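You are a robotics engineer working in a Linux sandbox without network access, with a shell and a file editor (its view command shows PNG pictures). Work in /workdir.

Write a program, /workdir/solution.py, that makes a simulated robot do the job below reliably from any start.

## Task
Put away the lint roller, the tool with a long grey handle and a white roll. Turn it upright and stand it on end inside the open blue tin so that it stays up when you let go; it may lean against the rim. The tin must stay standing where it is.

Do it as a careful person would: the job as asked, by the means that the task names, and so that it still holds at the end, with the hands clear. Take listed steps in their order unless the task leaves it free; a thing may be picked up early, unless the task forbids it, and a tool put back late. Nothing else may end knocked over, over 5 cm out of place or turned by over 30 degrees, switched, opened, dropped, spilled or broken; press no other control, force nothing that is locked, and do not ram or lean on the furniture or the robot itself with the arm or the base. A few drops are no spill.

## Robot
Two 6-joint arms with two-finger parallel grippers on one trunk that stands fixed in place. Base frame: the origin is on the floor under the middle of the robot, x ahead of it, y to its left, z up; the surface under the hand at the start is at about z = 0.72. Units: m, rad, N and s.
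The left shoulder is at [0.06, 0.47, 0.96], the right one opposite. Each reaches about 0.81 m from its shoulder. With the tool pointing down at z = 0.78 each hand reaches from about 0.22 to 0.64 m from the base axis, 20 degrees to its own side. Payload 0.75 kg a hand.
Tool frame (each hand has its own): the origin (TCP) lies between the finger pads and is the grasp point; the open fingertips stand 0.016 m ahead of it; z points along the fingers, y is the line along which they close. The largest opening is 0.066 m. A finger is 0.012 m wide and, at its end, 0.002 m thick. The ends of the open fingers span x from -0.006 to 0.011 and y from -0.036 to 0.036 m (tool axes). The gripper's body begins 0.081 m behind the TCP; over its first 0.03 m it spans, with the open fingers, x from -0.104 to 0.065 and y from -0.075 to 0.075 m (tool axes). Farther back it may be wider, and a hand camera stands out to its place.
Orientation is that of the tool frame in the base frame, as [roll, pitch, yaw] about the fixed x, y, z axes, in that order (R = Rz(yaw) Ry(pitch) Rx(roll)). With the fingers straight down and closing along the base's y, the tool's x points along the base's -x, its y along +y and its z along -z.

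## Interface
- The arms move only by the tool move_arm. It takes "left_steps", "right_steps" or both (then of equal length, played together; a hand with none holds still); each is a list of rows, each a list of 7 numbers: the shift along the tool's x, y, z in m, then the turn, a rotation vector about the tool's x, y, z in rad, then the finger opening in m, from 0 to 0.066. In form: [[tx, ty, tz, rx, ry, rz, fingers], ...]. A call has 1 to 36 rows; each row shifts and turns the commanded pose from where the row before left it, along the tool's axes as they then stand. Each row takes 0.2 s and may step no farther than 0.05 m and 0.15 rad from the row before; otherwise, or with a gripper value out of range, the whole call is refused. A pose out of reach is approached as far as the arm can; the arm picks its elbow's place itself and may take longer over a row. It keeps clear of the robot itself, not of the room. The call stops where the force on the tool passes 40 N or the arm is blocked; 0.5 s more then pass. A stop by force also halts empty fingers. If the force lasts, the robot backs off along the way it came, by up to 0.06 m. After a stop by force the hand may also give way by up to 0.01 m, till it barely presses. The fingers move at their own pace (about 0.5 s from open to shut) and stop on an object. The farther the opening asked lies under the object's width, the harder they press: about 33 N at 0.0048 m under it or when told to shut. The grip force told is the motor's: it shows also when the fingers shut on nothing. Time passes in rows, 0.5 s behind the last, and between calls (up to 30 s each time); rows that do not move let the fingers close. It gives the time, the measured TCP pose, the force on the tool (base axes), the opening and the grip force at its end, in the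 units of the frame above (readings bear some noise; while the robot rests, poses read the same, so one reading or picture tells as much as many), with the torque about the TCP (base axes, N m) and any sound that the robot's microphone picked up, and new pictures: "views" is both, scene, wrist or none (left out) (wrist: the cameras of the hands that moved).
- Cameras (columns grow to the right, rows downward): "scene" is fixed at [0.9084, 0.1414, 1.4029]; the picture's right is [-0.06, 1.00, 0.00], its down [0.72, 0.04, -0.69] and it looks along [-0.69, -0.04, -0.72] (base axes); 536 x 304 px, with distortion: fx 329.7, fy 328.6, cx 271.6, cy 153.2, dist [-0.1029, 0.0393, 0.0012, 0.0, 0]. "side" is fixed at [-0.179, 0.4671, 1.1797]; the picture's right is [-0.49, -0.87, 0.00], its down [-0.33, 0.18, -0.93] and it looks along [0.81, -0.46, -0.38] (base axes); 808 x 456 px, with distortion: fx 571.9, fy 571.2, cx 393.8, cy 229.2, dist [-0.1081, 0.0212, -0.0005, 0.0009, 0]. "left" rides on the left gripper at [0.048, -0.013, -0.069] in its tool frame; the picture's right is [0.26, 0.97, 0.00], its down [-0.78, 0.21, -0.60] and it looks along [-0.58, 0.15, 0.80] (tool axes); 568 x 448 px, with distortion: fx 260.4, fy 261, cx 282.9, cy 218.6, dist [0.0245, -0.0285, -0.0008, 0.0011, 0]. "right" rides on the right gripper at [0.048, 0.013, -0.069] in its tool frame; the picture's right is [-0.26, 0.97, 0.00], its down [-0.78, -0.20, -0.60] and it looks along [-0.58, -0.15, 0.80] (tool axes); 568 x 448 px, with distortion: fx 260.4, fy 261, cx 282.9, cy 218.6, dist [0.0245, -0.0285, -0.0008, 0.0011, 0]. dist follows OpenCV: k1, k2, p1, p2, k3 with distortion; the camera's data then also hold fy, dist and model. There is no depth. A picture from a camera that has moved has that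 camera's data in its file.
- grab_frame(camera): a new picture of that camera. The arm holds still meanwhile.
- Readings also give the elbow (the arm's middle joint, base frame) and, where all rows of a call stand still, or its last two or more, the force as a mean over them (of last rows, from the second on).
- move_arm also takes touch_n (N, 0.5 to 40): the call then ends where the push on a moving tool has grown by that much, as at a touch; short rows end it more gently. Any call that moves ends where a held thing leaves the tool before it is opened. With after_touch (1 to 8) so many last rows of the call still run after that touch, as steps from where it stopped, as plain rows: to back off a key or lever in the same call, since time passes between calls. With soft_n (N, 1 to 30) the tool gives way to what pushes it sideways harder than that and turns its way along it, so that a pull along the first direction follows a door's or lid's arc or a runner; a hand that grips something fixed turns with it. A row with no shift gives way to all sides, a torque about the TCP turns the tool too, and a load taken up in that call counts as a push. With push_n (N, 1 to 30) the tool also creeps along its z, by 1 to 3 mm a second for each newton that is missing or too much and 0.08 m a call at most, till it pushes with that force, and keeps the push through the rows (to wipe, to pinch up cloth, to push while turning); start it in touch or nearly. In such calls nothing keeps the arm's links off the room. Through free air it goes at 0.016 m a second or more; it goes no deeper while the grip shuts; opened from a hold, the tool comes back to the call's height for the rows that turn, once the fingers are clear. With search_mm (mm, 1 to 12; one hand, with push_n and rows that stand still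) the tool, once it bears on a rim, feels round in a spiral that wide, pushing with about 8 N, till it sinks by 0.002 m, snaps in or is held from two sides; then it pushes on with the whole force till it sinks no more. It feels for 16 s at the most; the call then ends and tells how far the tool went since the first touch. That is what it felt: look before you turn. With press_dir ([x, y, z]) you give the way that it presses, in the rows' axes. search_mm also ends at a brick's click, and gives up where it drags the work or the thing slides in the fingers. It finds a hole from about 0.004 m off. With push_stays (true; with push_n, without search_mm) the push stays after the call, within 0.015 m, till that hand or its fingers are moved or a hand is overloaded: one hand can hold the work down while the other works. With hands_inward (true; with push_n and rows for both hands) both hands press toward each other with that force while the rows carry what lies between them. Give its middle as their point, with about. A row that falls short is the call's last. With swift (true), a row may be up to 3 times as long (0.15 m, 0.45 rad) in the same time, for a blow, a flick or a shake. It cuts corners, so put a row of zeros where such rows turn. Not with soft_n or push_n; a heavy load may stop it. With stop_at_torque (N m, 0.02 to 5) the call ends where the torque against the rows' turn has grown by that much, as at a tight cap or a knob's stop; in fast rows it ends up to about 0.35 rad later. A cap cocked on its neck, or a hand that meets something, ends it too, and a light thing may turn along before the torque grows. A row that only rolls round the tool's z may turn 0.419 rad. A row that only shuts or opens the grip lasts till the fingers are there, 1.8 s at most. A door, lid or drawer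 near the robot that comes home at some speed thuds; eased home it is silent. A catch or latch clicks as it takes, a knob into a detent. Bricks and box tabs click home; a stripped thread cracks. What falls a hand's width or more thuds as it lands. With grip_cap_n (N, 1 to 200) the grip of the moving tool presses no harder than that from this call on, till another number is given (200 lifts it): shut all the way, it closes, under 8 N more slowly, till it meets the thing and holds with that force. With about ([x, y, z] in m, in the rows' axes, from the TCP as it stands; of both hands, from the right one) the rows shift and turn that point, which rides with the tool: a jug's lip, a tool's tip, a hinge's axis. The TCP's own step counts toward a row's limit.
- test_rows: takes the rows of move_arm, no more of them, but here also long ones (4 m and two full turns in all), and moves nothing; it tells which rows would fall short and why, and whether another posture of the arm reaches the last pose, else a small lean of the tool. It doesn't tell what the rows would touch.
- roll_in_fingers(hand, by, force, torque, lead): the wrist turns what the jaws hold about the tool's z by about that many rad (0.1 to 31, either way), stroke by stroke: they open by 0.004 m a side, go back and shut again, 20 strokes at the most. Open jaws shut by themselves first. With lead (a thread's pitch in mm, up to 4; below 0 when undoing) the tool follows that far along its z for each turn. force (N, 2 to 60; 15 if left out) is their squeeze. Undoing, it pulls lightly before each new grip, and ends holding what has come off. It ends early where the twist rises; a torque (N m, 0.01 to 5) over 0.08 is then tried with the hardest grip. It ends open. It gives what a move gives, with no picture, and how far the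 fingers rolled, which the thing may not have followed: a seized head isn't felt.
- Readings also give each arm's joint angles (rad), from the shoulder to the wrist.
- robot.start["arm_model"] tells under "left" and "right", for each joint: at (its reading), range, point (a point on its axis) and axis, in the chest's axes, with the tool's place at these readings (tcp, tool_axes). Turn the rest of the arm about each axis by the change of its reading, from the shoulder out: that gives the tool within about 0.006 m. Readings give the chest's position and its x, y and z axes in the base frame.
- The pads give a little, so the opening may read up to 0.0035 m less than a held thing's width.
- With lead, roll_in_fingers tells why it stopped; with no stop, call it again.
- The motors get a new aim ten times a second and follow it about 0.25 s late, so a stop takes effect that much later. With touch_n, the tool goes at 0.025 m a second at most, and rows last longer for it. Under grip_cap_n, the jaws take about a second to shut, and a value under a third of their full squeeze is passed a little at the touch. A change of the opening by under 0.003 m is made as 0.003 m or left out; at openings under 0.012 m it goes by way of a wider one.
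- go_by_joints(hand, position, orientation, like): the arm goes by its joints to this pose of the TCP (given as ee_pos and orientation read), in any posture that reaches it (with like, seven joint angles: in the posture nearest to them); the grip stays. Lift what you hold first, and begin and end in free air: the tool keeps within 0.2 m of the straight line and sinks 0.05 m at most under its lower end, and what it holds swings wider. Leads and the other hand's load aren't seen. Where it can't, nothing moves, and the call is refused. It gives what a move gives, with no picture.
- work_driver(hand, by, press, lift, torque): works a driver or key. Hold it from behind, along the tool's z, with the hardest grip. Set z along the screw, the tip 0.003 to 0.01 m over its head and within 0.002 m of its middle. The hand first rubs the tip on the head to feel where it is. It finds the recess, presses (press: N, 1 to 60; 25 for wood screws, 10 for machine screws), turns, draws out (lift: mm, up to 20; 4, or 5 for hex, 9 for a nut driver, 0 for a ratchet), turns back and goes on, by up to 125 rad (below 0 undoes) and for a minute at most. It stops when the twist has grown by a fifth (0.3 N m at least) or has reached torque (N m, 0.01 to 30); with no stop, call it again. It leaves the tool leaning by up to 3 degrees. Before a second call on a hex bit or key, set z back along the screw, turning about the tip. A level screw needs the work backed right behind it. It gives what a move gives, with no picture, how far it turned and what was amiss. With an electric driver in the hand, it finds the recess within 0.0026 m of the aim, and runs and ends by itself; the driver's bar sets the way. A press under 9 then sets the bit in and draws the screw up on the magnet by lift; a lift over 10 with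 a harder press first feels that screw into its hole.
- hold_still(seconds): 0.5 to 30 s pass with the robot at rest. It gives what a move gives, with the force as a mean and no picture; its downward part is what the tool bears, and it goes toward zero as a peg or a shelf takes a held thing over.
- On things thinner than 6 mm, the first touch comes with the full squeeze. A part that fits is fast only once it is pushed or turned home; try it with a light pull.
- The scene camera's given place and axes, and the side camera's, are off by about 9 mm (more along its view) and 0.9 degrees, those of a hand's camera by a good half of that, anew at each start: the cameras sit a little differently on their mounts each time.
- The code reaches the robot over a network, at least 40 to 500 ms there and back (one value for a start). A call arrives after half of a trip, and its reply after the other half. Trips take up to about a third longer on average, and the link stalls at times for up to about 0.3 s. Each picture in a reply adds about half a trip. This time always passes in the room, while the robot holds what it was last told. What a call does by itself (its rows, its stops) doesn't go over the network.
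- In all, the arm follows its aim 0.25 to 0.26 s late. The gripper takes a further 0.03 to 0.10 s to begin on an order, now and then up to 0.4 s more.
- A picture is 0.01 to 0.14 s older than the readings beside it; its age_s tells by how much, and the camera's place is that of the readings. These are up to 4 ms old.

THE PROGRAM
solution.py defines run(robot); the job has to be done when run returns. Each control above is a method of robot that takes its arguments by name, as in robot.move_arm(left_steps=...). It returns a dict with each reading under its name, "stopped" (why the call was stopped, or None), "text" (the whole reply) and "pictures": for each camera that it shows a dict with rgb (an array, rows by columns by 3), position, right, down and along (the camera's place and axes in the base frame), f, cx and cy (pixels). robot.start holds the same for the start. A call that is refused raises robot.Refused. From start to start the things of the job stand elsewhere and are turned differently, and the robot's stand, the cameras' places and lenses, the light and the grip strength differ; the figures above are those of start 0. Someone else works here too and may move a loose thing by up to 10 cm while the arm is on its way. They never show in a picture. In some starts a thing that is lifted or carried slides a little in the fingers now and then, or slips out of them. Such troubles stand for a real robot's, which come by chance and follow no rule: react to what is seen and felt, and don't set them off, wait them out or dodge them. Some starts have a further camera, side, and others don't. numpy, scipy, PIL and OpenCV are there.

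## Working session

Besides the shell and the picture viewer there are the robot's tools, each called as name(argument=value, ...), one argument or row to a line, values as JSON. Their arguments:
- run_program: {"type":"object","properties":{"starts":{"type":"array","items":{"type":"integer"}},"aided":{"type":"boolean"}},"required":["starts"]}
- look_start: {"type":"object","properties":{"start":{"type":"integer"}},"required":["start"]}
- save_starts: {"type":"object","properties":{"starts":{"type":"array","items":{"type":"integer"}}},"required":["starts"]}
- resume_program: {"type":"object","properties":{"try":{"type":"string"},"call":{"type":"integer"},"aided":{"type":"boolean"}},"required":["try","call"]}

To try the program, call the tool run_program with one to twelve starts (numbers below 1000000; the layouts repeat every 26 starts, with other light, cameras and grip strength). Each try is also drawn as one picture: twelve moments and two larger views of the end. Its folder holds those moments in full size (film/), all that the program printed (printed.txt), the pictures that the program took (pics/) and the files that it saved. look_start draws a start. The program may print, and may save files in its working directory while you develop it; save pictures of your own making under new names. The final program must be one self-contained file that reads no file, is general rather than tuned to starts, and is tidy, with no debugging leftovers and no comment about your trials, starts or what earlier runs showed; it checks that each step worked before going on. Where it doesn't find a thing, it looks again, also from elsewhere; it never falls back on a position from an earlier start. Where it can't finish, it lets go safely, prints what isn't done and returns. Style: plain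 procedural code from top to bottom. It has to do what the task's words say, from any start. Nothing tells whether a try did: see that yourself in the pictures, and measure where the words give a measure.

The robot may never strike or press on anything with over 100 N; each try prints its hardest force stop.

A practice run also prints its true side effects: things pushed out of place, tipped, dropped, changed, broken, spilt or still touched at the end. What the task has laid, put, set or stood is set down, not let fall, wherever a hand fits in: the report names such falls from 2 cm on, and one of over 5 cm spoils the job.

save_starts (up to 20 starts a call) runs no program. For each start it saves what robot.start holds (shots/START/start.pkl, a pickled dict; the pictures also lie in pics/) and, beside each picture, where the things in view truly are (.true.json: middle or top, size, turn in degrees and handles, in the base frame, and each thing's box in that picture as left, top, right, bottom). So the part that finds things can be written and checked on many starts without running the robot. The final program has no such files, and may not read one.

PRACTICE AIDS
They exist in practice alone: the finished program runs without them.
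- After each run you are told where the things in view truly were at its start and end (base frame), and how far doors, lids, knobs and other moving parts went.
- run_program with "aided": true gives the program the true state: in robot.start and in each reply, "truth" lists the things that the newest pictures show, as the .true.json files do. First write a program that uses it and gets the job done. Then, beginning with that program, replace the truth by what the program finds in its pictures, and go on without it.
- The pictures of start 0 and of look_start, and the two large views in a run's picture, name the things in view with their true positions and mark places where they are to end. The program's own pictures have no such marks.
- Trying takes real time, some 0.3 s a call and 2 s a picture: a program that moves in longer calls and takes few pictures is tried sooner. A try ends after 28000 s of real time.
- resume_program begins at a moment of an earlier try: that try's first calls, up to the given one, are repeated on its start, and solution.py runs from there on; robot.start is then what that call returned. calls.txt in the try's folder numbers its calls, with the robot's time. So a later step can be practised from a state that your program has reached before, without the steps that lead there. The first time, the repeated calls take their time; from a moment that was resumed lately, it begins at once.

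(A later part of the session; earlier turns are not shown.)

View /workdir/dev/z.png

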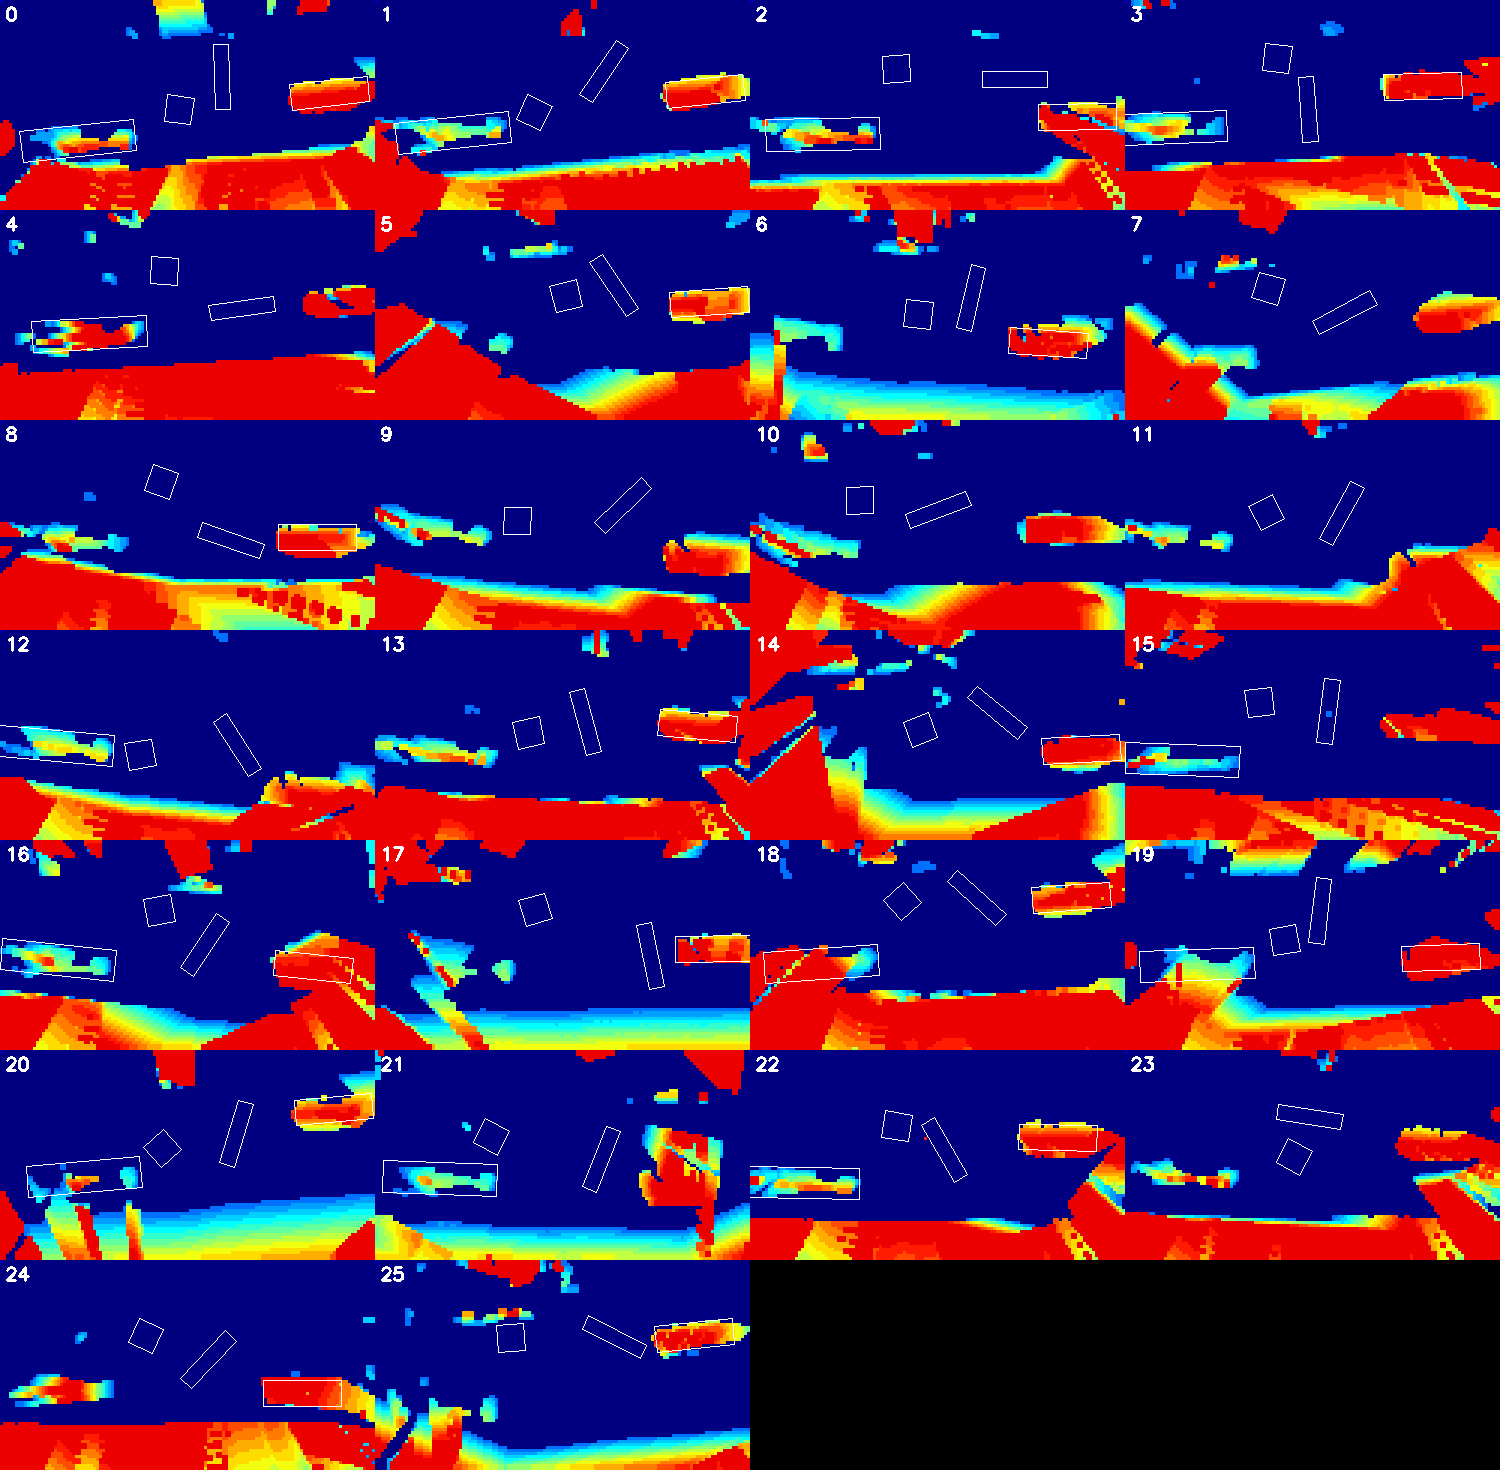

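```bash
cd /workdir; ls; ls parts dev runs; cat parts/1_head.py; cat parts/2_vision.py
```

```text
dev
parts
pics
runs
shots
solution.py
start0
dev:
cal_fing.py
cal_fing2.py
cal_prof.py
common.py
corners.pkl
kin.py
lib.py
m_left_1.png
m_scene_0.png
m_scene_12.png
m_side_1.png
mont.py
summ.py
t_plan.py
t_start.py
v_fing.py
z.png

parts:
1_head.py
2_vision.py
3_plan.py

runs:
003_start0
004_start11
004_start12
004_start9
"""Stand the lint roller, roll down, in the open blue tin.

Outline models of the roller and the tin are fitted to the pictures together with the errors of
the cameras. One hand takes the roller by its handle and turns it upright; the other hand's camera
watches from the side while the roll is lined up with the tin, lowered and let go.
"""
import itertools
import warnings

import cv2
import numpy as np
from scipy import ndimage
from scipy.spatial.transform import Rotation

UP = np.array([0.0, 0.0, 1.0])
TABLE_Z = 0.72

TIN_RADIUS = 0.044
TIN_HEIGHT = 0.11
TIN_FLOOR = 0.004

# Stations along the roller run from the end of the roll to the tip of the handle.
ROLL_RADIUS = 0.0255
ROLL_SPAN = (0.004, 0.104)
HANDLE = [(0.107, 0.0145), (0.12, 0.0115), (0.132, 0.0104), (0.145, 0.011), (0.168, 0.0135), (0.19, 0.0135),
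          (0.205, 0.0125), (0.215, 0.0106), (0.221, 0.0068), (0.224, 0.0)]
HOLD_STATION = 0.175

OPEN = 0.066
# Edges of an open finger that its hand's camera sees against the background, and a point within them.
FINGER_EDGES = [((-0.0019, 0.033, 0.016), (0.0078, 0.033, 0.016)),
                ((-0.0019, 0.033, 0.016), (-0.009, 0.0349, -0.004)),
                ((0.0078, 0.0353, 0.016), (0.0119, 0.0439, -0.004))]
FINGER_CORE = np.array([0.003, 0.035, 0.0])
# The hand, without its fingertips, as balls (x, y, z, radius) in the tool's frame.
HAND_BALLS = np.array([(0.0, y, -0.022, 0.013) for y in (-0.042, 0.042)]
                      + [(x, y, -0.058, 0.015) for x in (-0.017, 0.017) for y in (-0.046, 0.046)]
                      + [(x, y, -0.097, 0.019) for x in (-0.016, 0.016) for y in (-0.065, -0.022, 0.022, 0.065)]
                      + [(0.049, 0, -0.075, 0.02), (-0.08, 0, -0.118, 0.032), (0, 0, -0.145, 0.035), (0, 0, -0.2, 0.04)])

SIDE = {"left": 1, "right": -1}
SHOULDER = {hand: np.array([0.06, 0.47 * side, 0.96]) for hand, side in SIDE.items()}
UPPER_ARM = np.array([0.0595, 0.0, 0.3])
FOREARM = 0.3
HAND_LENGTH = 0.2
JOINTS_LOW = np.array([-3.0, -1.75, 0.3, -3.0, -1.78, -3.03])
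JOINTS_HIGH = np.array([3.0, 1.19, 2.9, 3.0, 2.15, 3.03])
# Beyond this distance from shoulder to wrist the joints' friction reads as a force that stops the arm.
LONGEST_STRETCH = 0.578
# By how much a joint's command has to lead it, against friction and weight, to turn it up or down.
LEAD_UP = np.array([0.004, 0.003, 0.006, 0.004, 0.006, 0.004])
LEAD_DOWN = np.array([-0.004, -0.038, -0.016, -0.004, -0.006, -0.004])

HOVER = 0.065
ENTRY_HEIGHT = TIN_HEIGHT + 0.025


# ---------------------------------------------------------------- geometry

def unit(vector):
    vector = np.asarray(vector, float)
    return vector / (np.linalg.norm(vector, axis=-1, keepdims=True) + 1e-12)


def turn(rotation_vector):
    return cv2.Rodrigues(np.asarray(rotation_vector, float))[0]


def heading(angle):
    return np.array([np.cos(angle), np.sin(angle), 0.0])


def frame(axis, toward):
    """Axes, as columns, with z along axis and x as near to toward as it can be."""
    z = unit(axis)
    y = unit(np.cross(z, toward))
    return np.column_stack([np.cross(y, z), y, z])


# ---------------------------------------------------------------- pictures

def body(place, axes, doubt, pivot=(0, 0, 0), **more):
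    """A rigid thing to be fitted. Doubt holds the spreads of its shift and of its turn about pivot."""
    return dict(place=np.array(place, float), axes=np.array(axes, float), doubt=np.array(doubt, float),
                pivot=np.array(pivot, float), moved=np.zeros(6), **more)


def pivot_of(thing):
    return thing["place"] + thing["axes"] @ thing["pivot"]


def nudge(thing, step):
    pivot = pivot_of(thing) + step[:3]
    thing["axes"] = turn(step[3:]) @ thing["axes"]
    thing["place"] = pivot - thing["axes"] @ thing["pivot"]
    thing["moved"] = thing["moved"] + step


def colour_maps(picture):
    """How much each pixel looks like the tin, the roller, the roll, a finger or bare wood."""
    def above(values, level, width):
        return np.clip((values - level) / width + 0.5, 0, 1).astype(np.float32)

    rgb = cv2.GaussianBlur(picture["rgb"].astype(np.float32), (0, 0), 0.6)
    tone = np.log((rgb[..., 2] + 5) / (rgb[..., 0] + 5))
    light = rgb.mean(2)
    woody = (tone < -0.45) & (light > 60)
    light /= np.median(light[woody]) if woody.any() else 130
    blue = above(tone, 0.28, 0.2)
    pale = above(tone, -0.37, 0.16) * (1 - blue) * above(light, 0.6, 0.2)
    return dict(rgb=rgb, blue=blue, pale=pale, white=pale * above(light, 0.95, 0.4),
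                dark=1 - above(light, 0.55, 0.2), wood=above(-tone, 0.45, 0.05) * above(light, 0.65, 0.05))


def camera_axes(picture):
    return np.column_stack([picture["right"], picture["down"], picture["along"]])


def fixed_view(picture):
    return body(picture["position"], camera_axes(picture), [0.006] * 3 + [0.01] * 3,
                picture=picture, maps=colour_maps(picture), slack=2)


def hand_view(picture, tool, mount_error):
    """The view of a hand's camera, whose doubt is that of the tool's read pose."""
    tcp, tool_axes = tool
    place = picture["position"] + tool_axes @ mount_error[:3]
    axes = turn(tool_axes @ mount_error[3:]) @ camera_axes(picture)
    return body(place, axes, [0.005] * 3 + [0.045] * 3, (tcp - place) @ axes,
                picture=picture, maps=colour_maps(picture), slack=4)


def project(view, points):
    """Pixels of points, and whether they are in the picture."""
    lens = view["picture"]
    local = (points - view["place"]) @ view["axes"]
    depth = np.maximum(local[..., 2], 1e-3)
    x, y = np.clip(local[..., 0] / depth, -1.4, 1.4), np.clip(local[..., 1] / depth, -1.1, 1.1)
    k1, k2, p1, p2, k3 = lens.get("dist", np.zeros(5))
    rr = x * x + y * y
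    gain = 1 + rr * (k1 + rr * (k2 + rr * k3))
    u = lens["f"] * (x * gain + 2 * p1 * x * y + p2 * (rr + 2 * x * x)) + lens["cx"]
    v = lens.get("fy", lens["f"]) * (y * gain + p1 * (rr + 2 * y * y) + 2 * p2 * x * y) + lens["cy"]
    rows, columns = lens["rgb"].shape[:2]
    inside = (local[..., 2] > 0.01) & (u > 0) & (u < columns - 1) & (v > 0) & (v < rows - 1)
    return np.stack([u, v], -1), inside


def colour_at(view, colour, points):
    """The colour map at the points' pixels, and 0 outside the picture."""
    pixels, inside = project(view, points)
    pixels = np.rint(pixels * inside[..., None]).astype(int)
    return view["maps"][colour][pixels[..., 1], pixels[..., 0]] * inside


# ---------------------------------------------------------------- outline fitting

def tin_model(foot):
    return body(foot, np.eye(3), [0.05, 0.05, 0.001, 0.004, 0.004, 0.004], colour="blue",
                wall=(TIN_RADIUS, 0.0, TIN_HEIGHT), profile=[])


def roller_model(end, axis, doubt):
    return body(end, frame(axis, [0.3, 0.2, 0.5]), doubt, [0, 0, HOLD_STATION], colour="pale",
                wall=(ROLL_RADIUS, *ROLL_SPAN), profile=HANDLE)


def round_outline(thing, eye):
    """Points on the outline of a solid of revolution as seen from eye, with their outward normals."""
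    axis = thing["axes"][:, 2]
    axes = frame(axis, eye - thing["place"])
    away, _, height = (eye - thing["place"]) @ axes
    radius, low, high = thing["wall"]
    points, normals = [], []
    for profile in ([(low, radius), (high, radius)], thing["profile"]):
        for (s0, r0), (s1, r1) in zip(profile, profile[1:]):
            slope = (r0 - r1) / (s1 - s0)
            count = int(np.ceil(np.hypot(s1 - s0, r1 - r0) / 0.005))
            for share in (np.arange(count) + 0.5) / count:
                s, r = s0 + share * (s1 - s0), r0 + share * (r1 - r0)
                cos = (r - slope * (height - s)) / away
                for sin in np.sqrt(1 - cos * cos) * np.array([1, -1]) if abs(cos) < 1 else []:
                    points.append([r * cos, r * sin, s])
                    normals.append([cos, sin, slope])
    for s, outward in ((low, -1), (high, 1)):
        for angle in np.linspace(0, 2 * np.pi, 40, endpoint=False):
            cos, sin = np.cos(angle), np.sin(angle)
            side_faces, end_faces = away * cos - radius, outward * (height - s)
            if side_faces * end_faces < 0:
                points.append([radius * cos, radius * sin, s])
                normals.append([abs(end_faces) * cos, abs(end_faces) * sin, abs(side_faces) * outward])
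    return thing["place"] + np.array(points) @ axes.T, unit(normals) @ axes.T


def finger_outline(eye):
    """The same for the ends of the open fingers, in the tool's frame."""
    points, normals = [], []
    for side in (1, -1):
        flip = np.array([1, side, 1])
        for start, stop in FINGER_EDGES:
            line = np.linspace(start, stop, 12) * flip
            normal = unit(np.cross(line[-1] - line[0], line[0] - eye))
            points.append(line[1:-1])
            normals += [normal * np.sign(normal @ (line[0] - FINGER_CORE * flip))] * 10
    return np.vstack(points), np.array(normals)


def hidden_by(thing, points, eye):
    """Whether the thing's cylinder wall stands between the points and eye."""
    radius, low, high = thing["wall"]
    start, ray = (points - thing["place"]) @ thing["axes"], unit(eye - points) @ thing["axes"]
    a = (ray[:, :2] ** 2).sum(1) + 1e-9
    b = (start[:, :2] * ray[:, :2]).sum(1)
    square = b * b - a * ((start[:, :2] ** 2).sum(1) - (radius - 0.001) ** 2)
    hidden = np.zeros(len(points), bool)
    for sign in (1, -1):
        way = (sign * np.sqrt(np.maximum(square, 0)) - b) / a
        level = start[:, 2] + way * ray[:, 2]
        hidden |= (square > 0) & (way > 0.002) & (level > low) & (level < high)
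    return hidden


def find_edges(view, colour, points, normals, reach):
    """How far out along each normal the colour ends, how clear that edge is, and a pixel's size there."""
    pixels, _ = project(view, points)
    way = project(view, points + 0.001 * normals)[0] - pixels
    pixel = 0.001 / np.maximum(np.linalg.norm(way, axis=1), 0.05)
    offsets = np.maximum(0.5 * pixel, reach / 12)[:, None] * np.arange(-20, 21)
    lines = (pixels[:, None] + offsets[..., None] * way[:, None] / 0.001).astype(np.float32)

    def along(image):
        return cv2.remap(image, lines, None, cv2.INTER_LINEAR, borderMode=cv2.BORDER_REPLICATE)

    fall = ndimage.correlate1d(along(view["maps"][colour]), np.array([0, 1, 1, 1, 0, 0, 0, -1, -1, -1, 0]) / 3, axis=1)
    liking = np.exp(-0.5 * (offsets / np.maximum(reach, 2 * pixel)[:, None]) ** 2)
    best = (fall * liking).argmax(1)
    change = (np.gradient(along(view["maps"]["rgb"]), axis=1) ** 2).sum(2) + 1e-6
    near = change ** 2 * (np.abs(np.arange(41) - best[:, None]) <= 4)
    return (near * offsets).sum(1) / near.sum(1), fall[np.arange(len(best)), best], pixel


def fit(views, things, hints=None):
    """Move things and cameras till the outlines lie on the pictures' edges.

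    hints maps (view number, thing number) to the shift at which that view shows the thing. Each
    thing gets "seen": for each view, the number of outline points that lie on an edge.
    """
    bodies = views + things
    pairs = list(itertools.product(range(len(views)), range(len(things))))
    size = 6 * len(bodies) + len(pairs)
    prior = np.concatenate([b["doubt"] for b in bodies] + [np.full(len(pairs), 0.4)]) ** -2.0
    reaches = [0.012, 0.012, 0.012, 0.008, 0.008, 0.005, 0.005, 0.003, 0.002, 0.002]
    for reach in ([None] if hints else []) + reaches:
        matrix = np.diag(prior)
        pull = -prior * np.concatenate([b["moved"] for b in bodies] + [np.zeros(len(pairs))])
        for thing in things:
            thing["seen"] = np.zeros(len(views))
        for number, (v, t) in enumerate(pairs):
            view, thing = views[v], things[t]
            if hints is not None and (v, t) not in hints:
                continue
            eye = view["place"]
            points, normals = round_outline(thing, eye) if "wall" in thing else finger_outline(eye)
            shown = project(view, points)[1]
            for other in things:
                if "wall" in other:
                    shown &= ~hidden_by(other, points, eye)
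            points, normals = points[shown], normals[shown]
            if len(points) < 8:
                continue
            if reach is None:
                miss, pixel = normals @ hints[v, t], np.full(len(points), 0.002)
                weight = np.full(len(points), 0.008 ** -2)
            else:
                miss, clear, pixel = find_edges(view, thing["colour"], points, normals, reach)
                spread = np.maximum(pixel, reach / 3)
                weight = (clear > 0.4) / (1 + (miss / spread) ** 2) ** 2 / spread ** 2
                thing["seen"][v] = ((clear > 0.4) & (np.abs(miss) < np.maximum(1.5 * pixel, 0.001))).sum()
            slopes = np.zeros((len(points), size))
            for index, sign in ((v, -1), (len(views) + t, 1)):
                lever = np.cross(points - pivot_of(bodies[index]), normals)
                slopes[:, 6 * index:6 * index + 6] = sign * np.hstack([normals, lever])
            slopes[:, 6 * len(bodies) + number] = pixel
            matrix += slopes.T @ (slopes * weight[:, None])
            pull += slopes.T @ (weight * miss)
        step = np.linalg.solve(matrix, pull)
        for index, b in enumerate(bodies):
            nudge(b, step[6 * index:6 * index + 6])


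def mount_error(picture, tool):
    """The shift and turn of a hand's camera on its mount, from the open fingers; None if they are unclear."""
    tcp, tool_axes = tool
    view = body((picture["position"] - tcp) @ tool_axes, tool_axes.T @ camera_axes(picture),
                [0.004] * 3 + [0.006] * 3, picture=picture, maps=colour_maps(picture))
    fingers = body([0, 0, 0], np.eye(3), [1e-5] * 6, colour="dark")
    fit([view], [fingers])
    return view["moved"] if fingers["seen"][0] >= 50 else None


# ---------------------------------------------------------------- searching

def likeness(view, probes, origins, axes):
    """How well a view shows a solid at each of these places.

    A probe is a colour, a weight and spots (station, sideways, toward the camera).
    """
    side = unit(np.cross(axes, view["place"] - origins))
    basis = np.stack([np.broadcast_to(axes, side.shape), side, np.cross(side, axes)], -2)
    return sum(weight * colour_at(view, colour, origins[..., None, :] + np.array(spots) @ basis).mean(-1)
               for colour, weight, spots in probes)


def spots(stations, sideways):
    return [(s, a, 0.0) for s in stations for a in sideways]


TIN_PROBES = [("blue", 0.6, spots((0.02, 0.055, 0.09), (-0.034, 0, 0.034))),
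              ("blue", 0.4, [(0.0, 0, 0.033), (TIN_HEIGHT, 0, -0.033)]),
              ("blue", -0.7, spots((0.02, 0.055, 0.09), (-0.058, 0.058))),
              ("blue", -0.5, [(-0.006, 0, 0.058), (TIN_HEIGHT + 0.006, 0, -0.058)])]
ROLLER_PROBES = [("white", 0.55, spots((0.012, 0.04, 0.068, 0.096), (-0.016, 0, 0.016))),
                 ("pale", 0.45, spots((0.125, 0.145, 0.165, 0.185, 0.205), (0,))),
                 ("pale", -0.6, spots((0.015, 0.055, 0.095), (-0.038, 0.038)) + spots((-0.035,), (0,))),
                 ("pale", -0.6, spots((0.15, 0.175, 0.2), (-0.025, 0.025)) + spots((0.24,), (0,)))]
GRID = np.stack(np.meshgrid(np.arange(0.2, 0.9, 0.01), np.arange(-0.55, 0.7, 0.01), [0.0], indexing="ij"), -1)[:, :, 0]
YAWS = np.radians(np.arange(0, 360, 10))


def agreed_cell(views, scores):
    """The cell (x, y, way) that the views agree on, their vote, and each view's own cell near it."""
    wide = [ndimage.maximum_filter(score, (2 * view["slack"] + 1,) * 2 + (3,), mode=("constant", "constant", "wrap"))
            for view, score in zip(views, scores)]
    votes = sum(np.maximum(score - 0.4, 0) for score in wide) + 0.05 * sum(np.maximum(s, 0) for s in scores)
    cell = np.unravel_index(votes.argmax(), votes.shape)
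    own = {}
    for v, (view, score) in enumerate(zip(views, scores)):
        if wide[v][cell] > 0.5:
            near = np.abs(np.argwhere(score == wide[v][cell])[:, :2] - cell[:2]).max(1)
            own[v] = tuple(np.argwhere(score == wide[v][cell])[near.argmin()])
    return cell, own


def search_tin(views):
    """The standing tin and the shift at which each view shows it, or None."""
    feet = GRID + TABLE_Z * UP
    cell, own = agreed_cell(views, [likeness(view, TIN_PROBES, feet, UP)[..., None] for view in views])
    shifts = {v: feet[c[:2]] - feet[cell[:2]] for v, c in own.items()}
    return (tin_model(feet[cell[:2]]), shifts) if own else None


def search_lying_roller(views):
    """The roller on the table and the shift at which each view shows it, or None."""
    middles = GRID + (TABLE_Z + ROLL_RADIUS) * UP
    axes = np.array([heading(yaw) for yaw in YAWS])
    scores = []
    for view in views:
        score = np.zeros(GRID.shape[:2] + YAWS.shape)
        pale = ndimage.maximum_filter(colour_at(view, "pale", middles), 3) > 0.5
        score[pale] = likeness(view, ROLLER_PROBES, middles[pale][:, None] - 0.09 * axes, axes)
        scores.append(score)
    cell, own = agreed_cell(views, scores)
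    shifts = {v: middles[c[:2]] - middles[cell[:2]] for v, c in own.items()}
    axis = axes[cell[2]]
    lying = [0.05, 0.05, 0.001, 0.02, 0.02, 0.5]
    return (roller_model(middles[cell[:2]] - 0.09 * axis, axis, lying), shifts) if own else None


def fit_found(views, found):
    """Fit what the searches found; gives each thing, or None where its outline is not borne out."""
    present = [entry for entry in found if entry]
    hints = {(v, t): shift for t, (_, shifts) in enumerate(present) for v, shift in shifts.items()}
    if present:
        fit(views, [thing for thing, _ in present], hints)
    return [entry[0] if entry and entry[0]["seen"].max() >= 40 else None for entry in found]
```

```bash
cd /workdir; cat parts/3_plan.py; cat dev/lib.py dev/common.py; cat solution.py
```

```text
# ---------------------------------------------------------------- kinematics

def arm_pose(hand, joints):
    """The TCP, the tool's axes and the elbow at these six joint angles."""
    upper = turn([0, 0, joints[0]]) @ turn([0, joints[1], 0])
    lower = upper @ turn([0, joints[2], 0])
    axes = lower @ turn([0, 0, joints[3]]) @ turn([0, joints[4], 0]) @ turn([0, 0, joints[5]])
    elbow = SHOULDER[hand] + upper @ UPPER_ARM
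    return elbow + FOREARM * lower[:, 2] + HAND_LENGTH * axes[:, 2], axes, elbow


def wrist_from_shoulder(hand, tcp, axes):
    return tcp - HAND_LENGTH * axes[:, 2] - SHOULDER[hand]


def joints_for(hand, tcp, axes):
    """Joint angles for a pose; one that is too far out is drawn in, level, toward the shoulder."""
    x, y, z = wrist_from_shoulder(hand, tcp, axes)
    out = min(np.hypot(x, y), np.sqrt(max((LONGEST_STRETCH + 0.008) ** 2 - z * z, 0)))
    upper, crook = np.linalg.norm(UPPER_ARM), np.arctan2(UPPER_ARM[0], UPPER_ARM[2])
    bend = np.arccos(np.clip((out * out + z * z - upper ** 2 - FOREARM ** 2) / (2 * upper * FOREARM), -1, 1))
    swing = np.arctan2(y, x)
    lift = np.arctan2(out, z) - np.arctan2(FOREARM * np.sin(bend), upper + FOREARM * np.cos(bend)) - crook
    rest = (turn([0, 0, swing]) @ turn([0, lift + bend + crook, 0])).T @ axes
    roll = np.arctan(rest[1, 2] * rest[0, 2] / (rest[0, 2] ** 2 + 1e-4))
    rest = turn([0, 0, -roll]) @ rest
    pitch = np.arctan2(rest[0, 2], rest[2, 2])
    return np.array([swing, lift, bend + crook, roll, pitch, np.arctan2(rest[1, 0], rest[1, 1])])


def raised(hand, pose, height):
    """Joint angles for the pose, so much higher and with the arm well short of full stretch."""
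    tcp, axes = pose[0] + height * UP, pose[1]
    x, y, z = wrist_from_shoulder(hand, tcp, axes)
    spare = np.hypot(x, y) - np.sqrt(max(0.56 ** 2 - z * z, 0))
    return joints_for(hand, tcp - max(spare, 0) * unit([x, y, 0]), axes)


def tool_for(grip, end, axis, toward):
    """The tool's pose that puts a held roller at end and axis, with the fingers pointing toward.

    A grip is the roller's end and axis in the tool's frame.
    """
    axes = frame(axis, toward) @ frame(grip[1], UP).T
    return end - axes @ grip[0], axes


def standing_pose(hand, grip, foot, height, lean):
    """The tool's pose with the roll's end so high over the tin's foot, the handle leaning to the shoulder."""
    outward = unit((foot - SHOULDER[hand]) * [1, 1, 0])
    axis = UP * np.cos(lean) - outward * np.sin(lean)
    end = foot + height * UP + outward * np.tan(lean) * np.clip((TIN_HEIGHT - height) / 2, 0, None)
    for _ in range(3):
        tcp, axes = tool_for(grip, end, axis, outward)
        outward = unit((tcp - SHOULDER[hand]) * [1, 1, 0])
    return tcp, axes


def lying_pose(grip, end, axis, sideways):
    """The tool's pose on a lying roller, and the way in which it comes down to it."""
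    toward = turn(axis * sideways) @ -UP
    return tool_for(grip, end, axis, toward), toward


# ---------------------------------------------------------------- obstacles

LEVELS = TABLE_Z + np.arange(0.01, 0.4, 0.01)
TALLEST_THING = 0.2


def room_map(views, roller, tin):
    """Distances to whatever stands on the table: columns through which no camera sees bare wood."""
    cells = GRID[:, :, None] + LEVELS[LEVELS < TABLE_Z + TALLEST_THING, None] * UP
    through = np.zeros(cells.shape[:3], bool)
    for view in views:
        view["maps"]["bare"] = ndimage.minimum_filter(view["maps"]["wood"], 3)
        through |= colour_at(view, "bare", cells) > 0.5
    solid = np.zeros(GRID.shape[:2] + LEVELS.shape, bool)
    solid[..., :cells.shape[2]] = ~np.logical_or.accumulate(through, 2)
    solid = ndimage.binary_opening(solid, np.ones((2, 2, 1), bool))
    solid[~solid[..., 4]] = False
    end, axis = roller["place"], roller["axes"][:, 2]
    along = np.clip((GRID - end) @ axis, 0, HANDLE[-1][0])
    solid[np.linalg.norm((GRID - end - along[..., None] * axis)[..., :2], axis=-1) < 0.035] = False
    solid[np.linalg.norm((GRID - tin["place"])[..., :2], axis=-1) < 0.075] = False
    solid[0, 0, 0] = True
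    return dict(distance=ndimage.distance_transform_edt(~solid) * 0.01 - 0.005, foot=tin["place"])


def clearance(room, balls, tin_counts=True):
    """The least gap between these balls and the table, the tin or anything else on the table."""
    cells = (balls[:, :3] - GRID[0, 0] - LEVELS[0] * UP) / 0.01
    gaps = np.minimum(ndimage.map_coordinates(room["distance"], cells.T, order=1, cval=1.0),
                      balls[:, 2] - TABLE_Z + 0.015)
    if tin_counts:
        x, y, z = (balls[:, :3] - room["foot"]).T
        gaps = np.minimum(gaps, np.hypot(np.maximum(np.hypot(x, y) - TIN_RADIUS, 0), np.maximum(z - TIN_HEIGHT, 0)))
    return (gaps - balls[:, 3]).min()


def arm_balls(hand, joints):
    tcp, axes, elbow = arm_pose(hand, joints)
    forearm = np.linspace(tcp - HAND_LENGTH * axes[:, 2], elbow, 5)[1:]
    return np.vstack([np.c_[tcp + HAND_BALLS[:, :3] @ axes.T, HAND_BALLS[:, 3]], np.c_[forearm, [0.035] * 4]])


def roller_balls(end, axis):
    stations = np.array([0.015, 0.05, 0.09, 0.14, 0.18, 0.21])
    return np.c_[end + stations[:, None] * axis, np.where(stations < ROLL_SPAN[1], ROLL_RADIUS + 0.003, 0.014)]


def path_clearance(room, hand, start, stop, grip=None):
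    """The least gap that the arm, and the roller if it is held, keep on the way between two postures."""
    gaps = []
    for joints in np.linspace(start, stop, 14):
        tcp, axes, _ = arm_pose(hand, joints)
        gaps.append(clearance(room, arm_balls(hand, joints)))
        if grip is not None:
            gaps.append(clearance(room, roller_balls(tcp + axes @ grip[0], axes @ grip[1])))
    return min(gaps)


# ---------------------------------------------------------------- planning

def crowding(gap):
    return (max(0.035 - gap, 0) / 0.015) ** 2


def pose_cost(room, hand, pose):
    """How awkward a pose is: infinite out of reach, more when stretched or close to things."""
    stretch = np.linalg.norm(wrist_from_shoulder(hand, *pose))
    if stretch > LONGEST_STRETCH:
        return np.inf
    joints = joints_for(hand, *pose)
    if (joints < JOINTS_LOW).any() or (joints > JOINTS_HIGH).any():
        return np.inf
    return (max(stretch - 0.52, 0) / 0.04) ** 2 + crowding(clearance(room, arm_balls(hand, joints)))


def standing_cost(room, hand, grip):
    """The cost of standing the roller in the tin with this grip, and the best lean for it."""
    return min((max(pose_cost(room, hand, standing_pose(hand, grip, room["foot"], height, lean))
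                    for height in (TIN_FLOOR, ENTRY_HEIGHT)) + (lean / 0.06) ** 2, lean)
               for lean in np.radians([0, 3, 6, 9]))


def planned_grip(station, slant, sideways, flip, opening):
    """The grip at a station, the fingers slanting toward the roll and as deep as the table lets them."""
    axis = np.array([-flip * np.cos(slant), 0, -np.sin(slant)])
    room_below = ROLL_RADIUS - 0.005 - 0.008 * abs(np.sin(slant)) - (opening / 2 + 0.003) * abs(np.sin(sideways))
    depth = min(room_below / (np.cos(slant) * np.cos(sideways)) - 0.016, 0.004)
    return np.array([0.003, 0, -depth]) - station * axis, axis


def grasp_options(room, hand, end, axis, shapes):
    """The reachable grasps on a lying roller, for shapes (station, slant, flip)."""
    options = []
    for (station, slant, flip), sideways in itertools.product(shapes, np.radians([0, -10, 10, -20, 20, -30, 30])):
        on_roll = station < ROLL_SPAN[1]
        if on_roll and abs(sideways) > 0.2:
            continue
        opening = OPEN if on_roll or abs(sideways) < 0.2 else 0.052
        grip = planned_grip(station, slant, sideways, flip, opening)
        (tcp, axes), toward = lying_pose(grip, end, axis, sideways)
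        cost = pose_cost(room, hand, (tcp, axes))
        if cost == np.inf:
            continue
        for joints in (joints_for(hand, tcp - HOVER * toward, axes), raised(hand, (tcp, axes), 0.13)):
            cost += 0.5 * crowding(clearance(room, arm_balls(hand, joints)))
        cost += (sideways / 0.3) ** 2 + (max(abs(slant) - 0.3, 0) / 0.3) ** 2 + 1.5 * on_roll
        options.append(dict(cost=cost, hand=hand, shape=(station, slant, flip), grip=grip, sideways=sideways,
                            opening=opening, width=2 * ROLL_RADIUS if on_roll else 0.025, lay=None))
    return options


def cheapest(options):
    return min(options, key=lambda option: option["cost"], default=dict(cost=np.inf))


STANDING_SHAPES = list(itertools.product((HOLD_STATION, 0.16, 0.19), np.radians([-12, 0, 8, 16, 28]), (1,)))
SHIFTING_SHAPES = list(itertools.product((HOLD_STATION, 0.14, 0.06), np.radians([-40, -25, 0, 25, 40]), (1, -1)))


def direct_plan(room, end, axis, standing):
    """The best grasp after which the same hand can stand the roller in the tin."""
    options = []
    for hand in SIDE:
        shapes = [shape for shape in STANDING_SHAPES if standing[hand, shape] < np.inf]
        for option in grasp_options(room, hand, end, axis, shapes):
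            station, slant, _ = option["shape"]
            option["cost"] += standing[hand, option["shape"]] + ((station - HOLD_STATION) / 0.025) ** 2
            options.append(option)
    return cheapest(options)


def laying_places(room, roller):
    """Free places for the roller, its roll on the stretch of table between where it lies and the tin."""
    middle, foot = roller["place"] + 0.06 * roller["axes"][:, 2], room["foot"]
    for x in np.linspace(min(middle[0], foot[0]), max(middle[0], foot[0]), 3) - 0.02 * (middle[0] > 0.55):
        for y, yaw in itertools.product(np.linspace(middle[1], foot[1], 5), np.radians([135, 180, 225])):
            axis = heading(yaw)
            end = np.array([x, y, TABLE_Z + ROLL_RADIUS]) - 0.06 * axis
            if clearance(room, roller_balls(end + 0.02 * UP, axis)) > 0.025:
                yield end, axis


def laying_option(room, hand, grip, end, axis):
    """The cost of laying the held roller there, and the best sideways tilt of the hand for it."""
    return min((pose_cost(room, hand, lying_pose(grip, end, axis, sideways)[0]) + (sideways / 0.3) ** 2, sideways)
               for sideways in np.radians([0, -12, 12]))


def make_plan(room, roller):
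    """A grasp for the lying roller; with "lay" set where it first has to be laid somewhere better."""
    end, axis = roller["place"], roller["axes"][:, 2]
    standing = {(hand, shape): standing_cost(room, hand, planned_grip(*shape[:2], 0, 1, OPEN))[0]
                for hand in SIDE for shape in STANDING_SHAPES}
    options = [direct_plan(room, end, axis, standing)]
    detour = 7
    if options[0]["cost"] > detour:
        grasps = [option for hand in SIDE for option in grasp_options(room, hand, end, axis, SHIFTING_SHAPES)]
        grasps = sorted(grasps, key=lambda option: option["cost"])[:25]
        for place in laying_places(room, roller):
            onward = direct_plan(room, *place, standing)["cost"]
            for grasp in grasps if onward < np.inf else []:
                cost = grasp["cost"] + laying_option(room, grasp["hand"], grasp["grip"], *place)[0]
                options.append(dict(grasp, cost=detour + 0.5 * (cost + onward), lay=place))
    return cheapest(options)


import glob,sys
sys.path.insert(0,'/workdir/dev')
from common import *
src=''.join(open(f).read() for f in sorted(glob.glob('/workdir/parts/*.py')))
exec(compile(src,'parts','exec'))
np.set_printoptions(precision=3,suppress=True,linewidth=200)
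def toolof(d,h): return np.array(d[h+'_ee_pos']),Rot.from_euler('xyz',d[h+'_orientation']).as_matrix()
def draw(view,things,k=1,crop=None):
    im=view['picture']['rgb'][:,:,::-1].copy(); im=cv2.resize(im,None,fx=k,fy=k,interpolation=cv2.INTER_CUBIC); allp=[]
    for t in things:
        if t is None: continue
        P,N=round_outline(t,view['place']) if 'wall' in t else finger_outline(view['place'])
        px,ins=project(view,P); allp.append(px[ins])
        for u in px[ins]: cv2.circle(im,tuple(int(round(a)) for a in ((u+.5)*k-.5)),1,(0,255,0) if t['colour']!='blue' else (0,255,255),-1)
    return im
import pickle,json,glob,numpy as np,cv2
def load(s):
    d=pickle.load(open(f'/workdir/shots/{s}/start.pkl','rb'))
    things={}
    for f in glob.glob(f'/workdir/shots/{s}/pics/*.true.json'):
        for t in json.load(open(f))['things']:
            things.setdefault(t['name'],t)
    return d,things
def box(s,cam,name):
    for t in json.load(open(f'/workdir/shots/{s}/pics/000_{cam}.true.json'))['things']:
        if t['name']==name: return t.get('box')
def tile(ims,cols):
    h=max(i.shape[0] for i in ims); w=max(i.shape[1] for i in ims)
    rows=(len(ims)+cols-1)//cols
    M=np.zeros((rows*h,cols*w,3),np.uint8)
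    for k,i in enumerate(ims):
        M[k//cols*h:k//cols*h+i.shape[0],k%cols*w:k%cols*w+i.shape[1]]=i
    return M
from scipy.spatial.transform import Rotation as Rot
def proj(p,P):
    c=(np.asarray(P,float)-p['position'])@np.array([p['right'],p['down'],p['along']]).T
    x,y=c[...,0]/c[...,2],c[...,1]/c[...,2]; k1,k2,p1,p2,k3=p['dist']; r=x*x+y*y; g=1+k1*r+k2*r*r
    return np.stack([p['f']*(x*g+2*p1*x*y+p2*(r+2*x*x))+p['cx'],p['fy']*(y*g+p1*(r+2*y*y)+2*p2*x*y)+p['cy']],-1)
import pickle, warnings
import numpy as np
from scipy.spatial.transform import Rotation as Rot
warnings.simplefilter('ignore')
np.set_printoptions(precision=3, suppress=True, linewidth=200)
LOG = []
def rv(v): return Rot.from_rotvec(v).as_matrix()
def unit(v): return np.asarray(v, float) / np.linalg.norm(v)
def pose(r, h): return np.array(r[h + '_ee_pos']), Rot.from_euler('xyz', r[h + '_orientation']).as_matrix()
def Ry(a): return rv([0, a, 0])
def Rz(a): return rv([0, 0, a])
SG = {'left': -1, 'right': 1}
def fk(h, q):
    A = Rz(q[0]) @ Ry(q[1]); B = A @ Ry(q[2]); R = B @ Rz(q[3]) @ Ry(q[4]) @ Rz(q[5])
    return np.array([0.06, -SG[h] * 0.47, 0.96]) + A @ [0.0595, 0, 0.3] + 0.3 * B[:, 2] + 0.2 * R[:, 2], R
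def ik(h, p, R):
    w = p - 0.2 * R[:, 2] - np.array([0.06, -SG[h] * 0.47, 0.96])
    a, b, off = np.hypot(0.3, 0.0595), 0.3, np.arctan2(0.0595, 0.3)
    d = np.linalg.norm(w)
    q1 = np.arctan2(w[1], w[0])
    bend = np.arccos(np.clip((d * d - a * a - b * b) / (2 * a * b), -1, 1))
    q2 = np.arctan2(np.hypot(w[0], w[1]), w[2]) - np.arctan2(b * np.sin(bend), a + b * np.cos(bend)) - off
    q4 = bend + off
    M = (Rz(q1) @ Ry(q2 + q4)).T @ R
    q5, q6, q7 = Rot.from_matrix(M).as_euler('ZYZ')
    if abs(q5) > np.pi / 2:
        q5, q6, q7 = q5 - np.sign(q5) * np.pi, -q6, q7 - np.sign(q7) * np.pi
    return np.array([q1, q2, q4, q5, q6, q7])
def to7(h, q): return [SG[h] * q[0], q[1], 0, q[2], SG[h] * q[3], q[4], SG[h] * q[5]]
def to6(h, a): return np.array([SG[h] * a[0], a[1], a[3], SG[h] * a[4], a[5], SG[h] * a[6]])
def run(robot):
    cmd = {}
    def log(tag, h, r, q0):
        q = to6(h, r[h + '_joint angles'])
        LOG.append((tag, h, q0, cmd[h].copy(), q, r[h + '_wrist_force'], r['stopped'], pose(r, h), r['clock']))
        p, R = fk(h, cmd[h])
        print(tag, h, r['clock'], 'cmd', cmd[h], 'cmd-meas', cmd[h] - q, 'F %.0f' % np.linalg.norm(r[h + '_wrist_force']), 'dp', np.round(1000 * (pose(r, h)[0] - p)), (r['stopped'] or '')[:110])
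        if r['stopped']: cmd[h] = q
    def goj(tag, h, q):
        p, R = fk(h, q); q0 = cmd.get(h)
        try:
            r = robot.go_by_joints(hand=h, position=list(p), orientation=list(Rot.from_matrix(R).as_euler('xyz')), like=to7(h, q))
        except robot.Refused as e:
            print('refused', e); return
        cmd[h] = q; log(tag, h, r, q0)
    def mv(tag, h, q):
        q0 = cmd[h]
        n = int(min(36, max(2, np.ceil(np.abs(q - q0).max() / 0.08), np.ceil(np.linalg.norm(fk(h, q)[0] - fk(h, q0)[0]) / 0.02))))
        P = [fk(h, q0 + (q - q0) * k / n) for k in range(n + 1)]
        rows = [list(a[1].T @ (b[0] - a[0])) + list(Rot.from_matrix(a[1].T @ b[1]).as_rotvec()) + [0.066] for a, b in zip(P, P[1:])]
        r = robot.move_arm(**{h + '_steps': rows})
        cmd[h] = q; log(tag, h, r, q0)
    def level(h, az, d, z):
        a = np.array([np.cos(az), np.sin(az), 0])
        return ik(h, np.array([0.06, -SG[h] * 0.47, z]) + d * a, np.column_stack([[0, 0, -1], np.cross(a, [0, 0, -1]), a]))
    def down(h, az, d, z, tw):
        a = np.array([np.cos(az), np.sin(az), 0])
        return ik(h, np.array([0.06, -SG[h] * 0.47, z]) + d * a, Rz(az) @ Ry(np.pi) @ Rz(tw))
    goj('park', 'right', down('right', 0.2, 0.35, 1.05, 0))
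    goj('first', 'left', down('left', -0.6, 0.45, 1.0, 0.5))
    for d in (0.45, 0.53, 0.57, 0.59):
        for z in (0.95, 0.88, 0.95):
            mv('down%.2f' % d, 'left', down('left', -0.6, d, z - max(0, d - 0.53), 0.5))
    mv('up', 'left', down('left', -0.6, 0.45, 1.0, 2.0))
    for d in (0.6, 0.66, 0.72, 0.75, 0.77, 0.785, 0.795):
        for z in (1.04, 0.98, 0.93, 1.04):
            mv('lev%.3f' % d, 'left', level('left', -0.8, d, z))
    mv('back', 'left', level('left', -0.8, 0.66, 1.04))
    for j in range(6):
        for s in (1, 1, 1, 1, -1, -1, -1, -1):
            q = cmd['left'].copy(); q[j] += 0.015 * s
            mv('j%d' % j, 'left', q)
    rng = np.random.default_rng(int(robot.start['left_ee_pos'][0] * 1e4))
    for h in ('left', 'right'):
        for k in range(14):
            az = SG[h] * rng.uniform(0.45, 0.7)
            q = level(h, az, rng.uniform(0.55, 0.72), rng.uniform(1.0, 1.1)) if k % 4 > 1 else down(h, az, rng.uniform(0.35, 0.52), rng.uniform(0.96, 1.02), rng.uniform(-1, 1))
            q[3] += rng.uniform(-0.15, 0.15)
            mv('rnd', h, q)
        goj('park', h, down(h, SG[h] * 0.2, 0.35, 1.05, 0))
    pickle.dump(LOG, open('log.pkl', 'wb'))
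```

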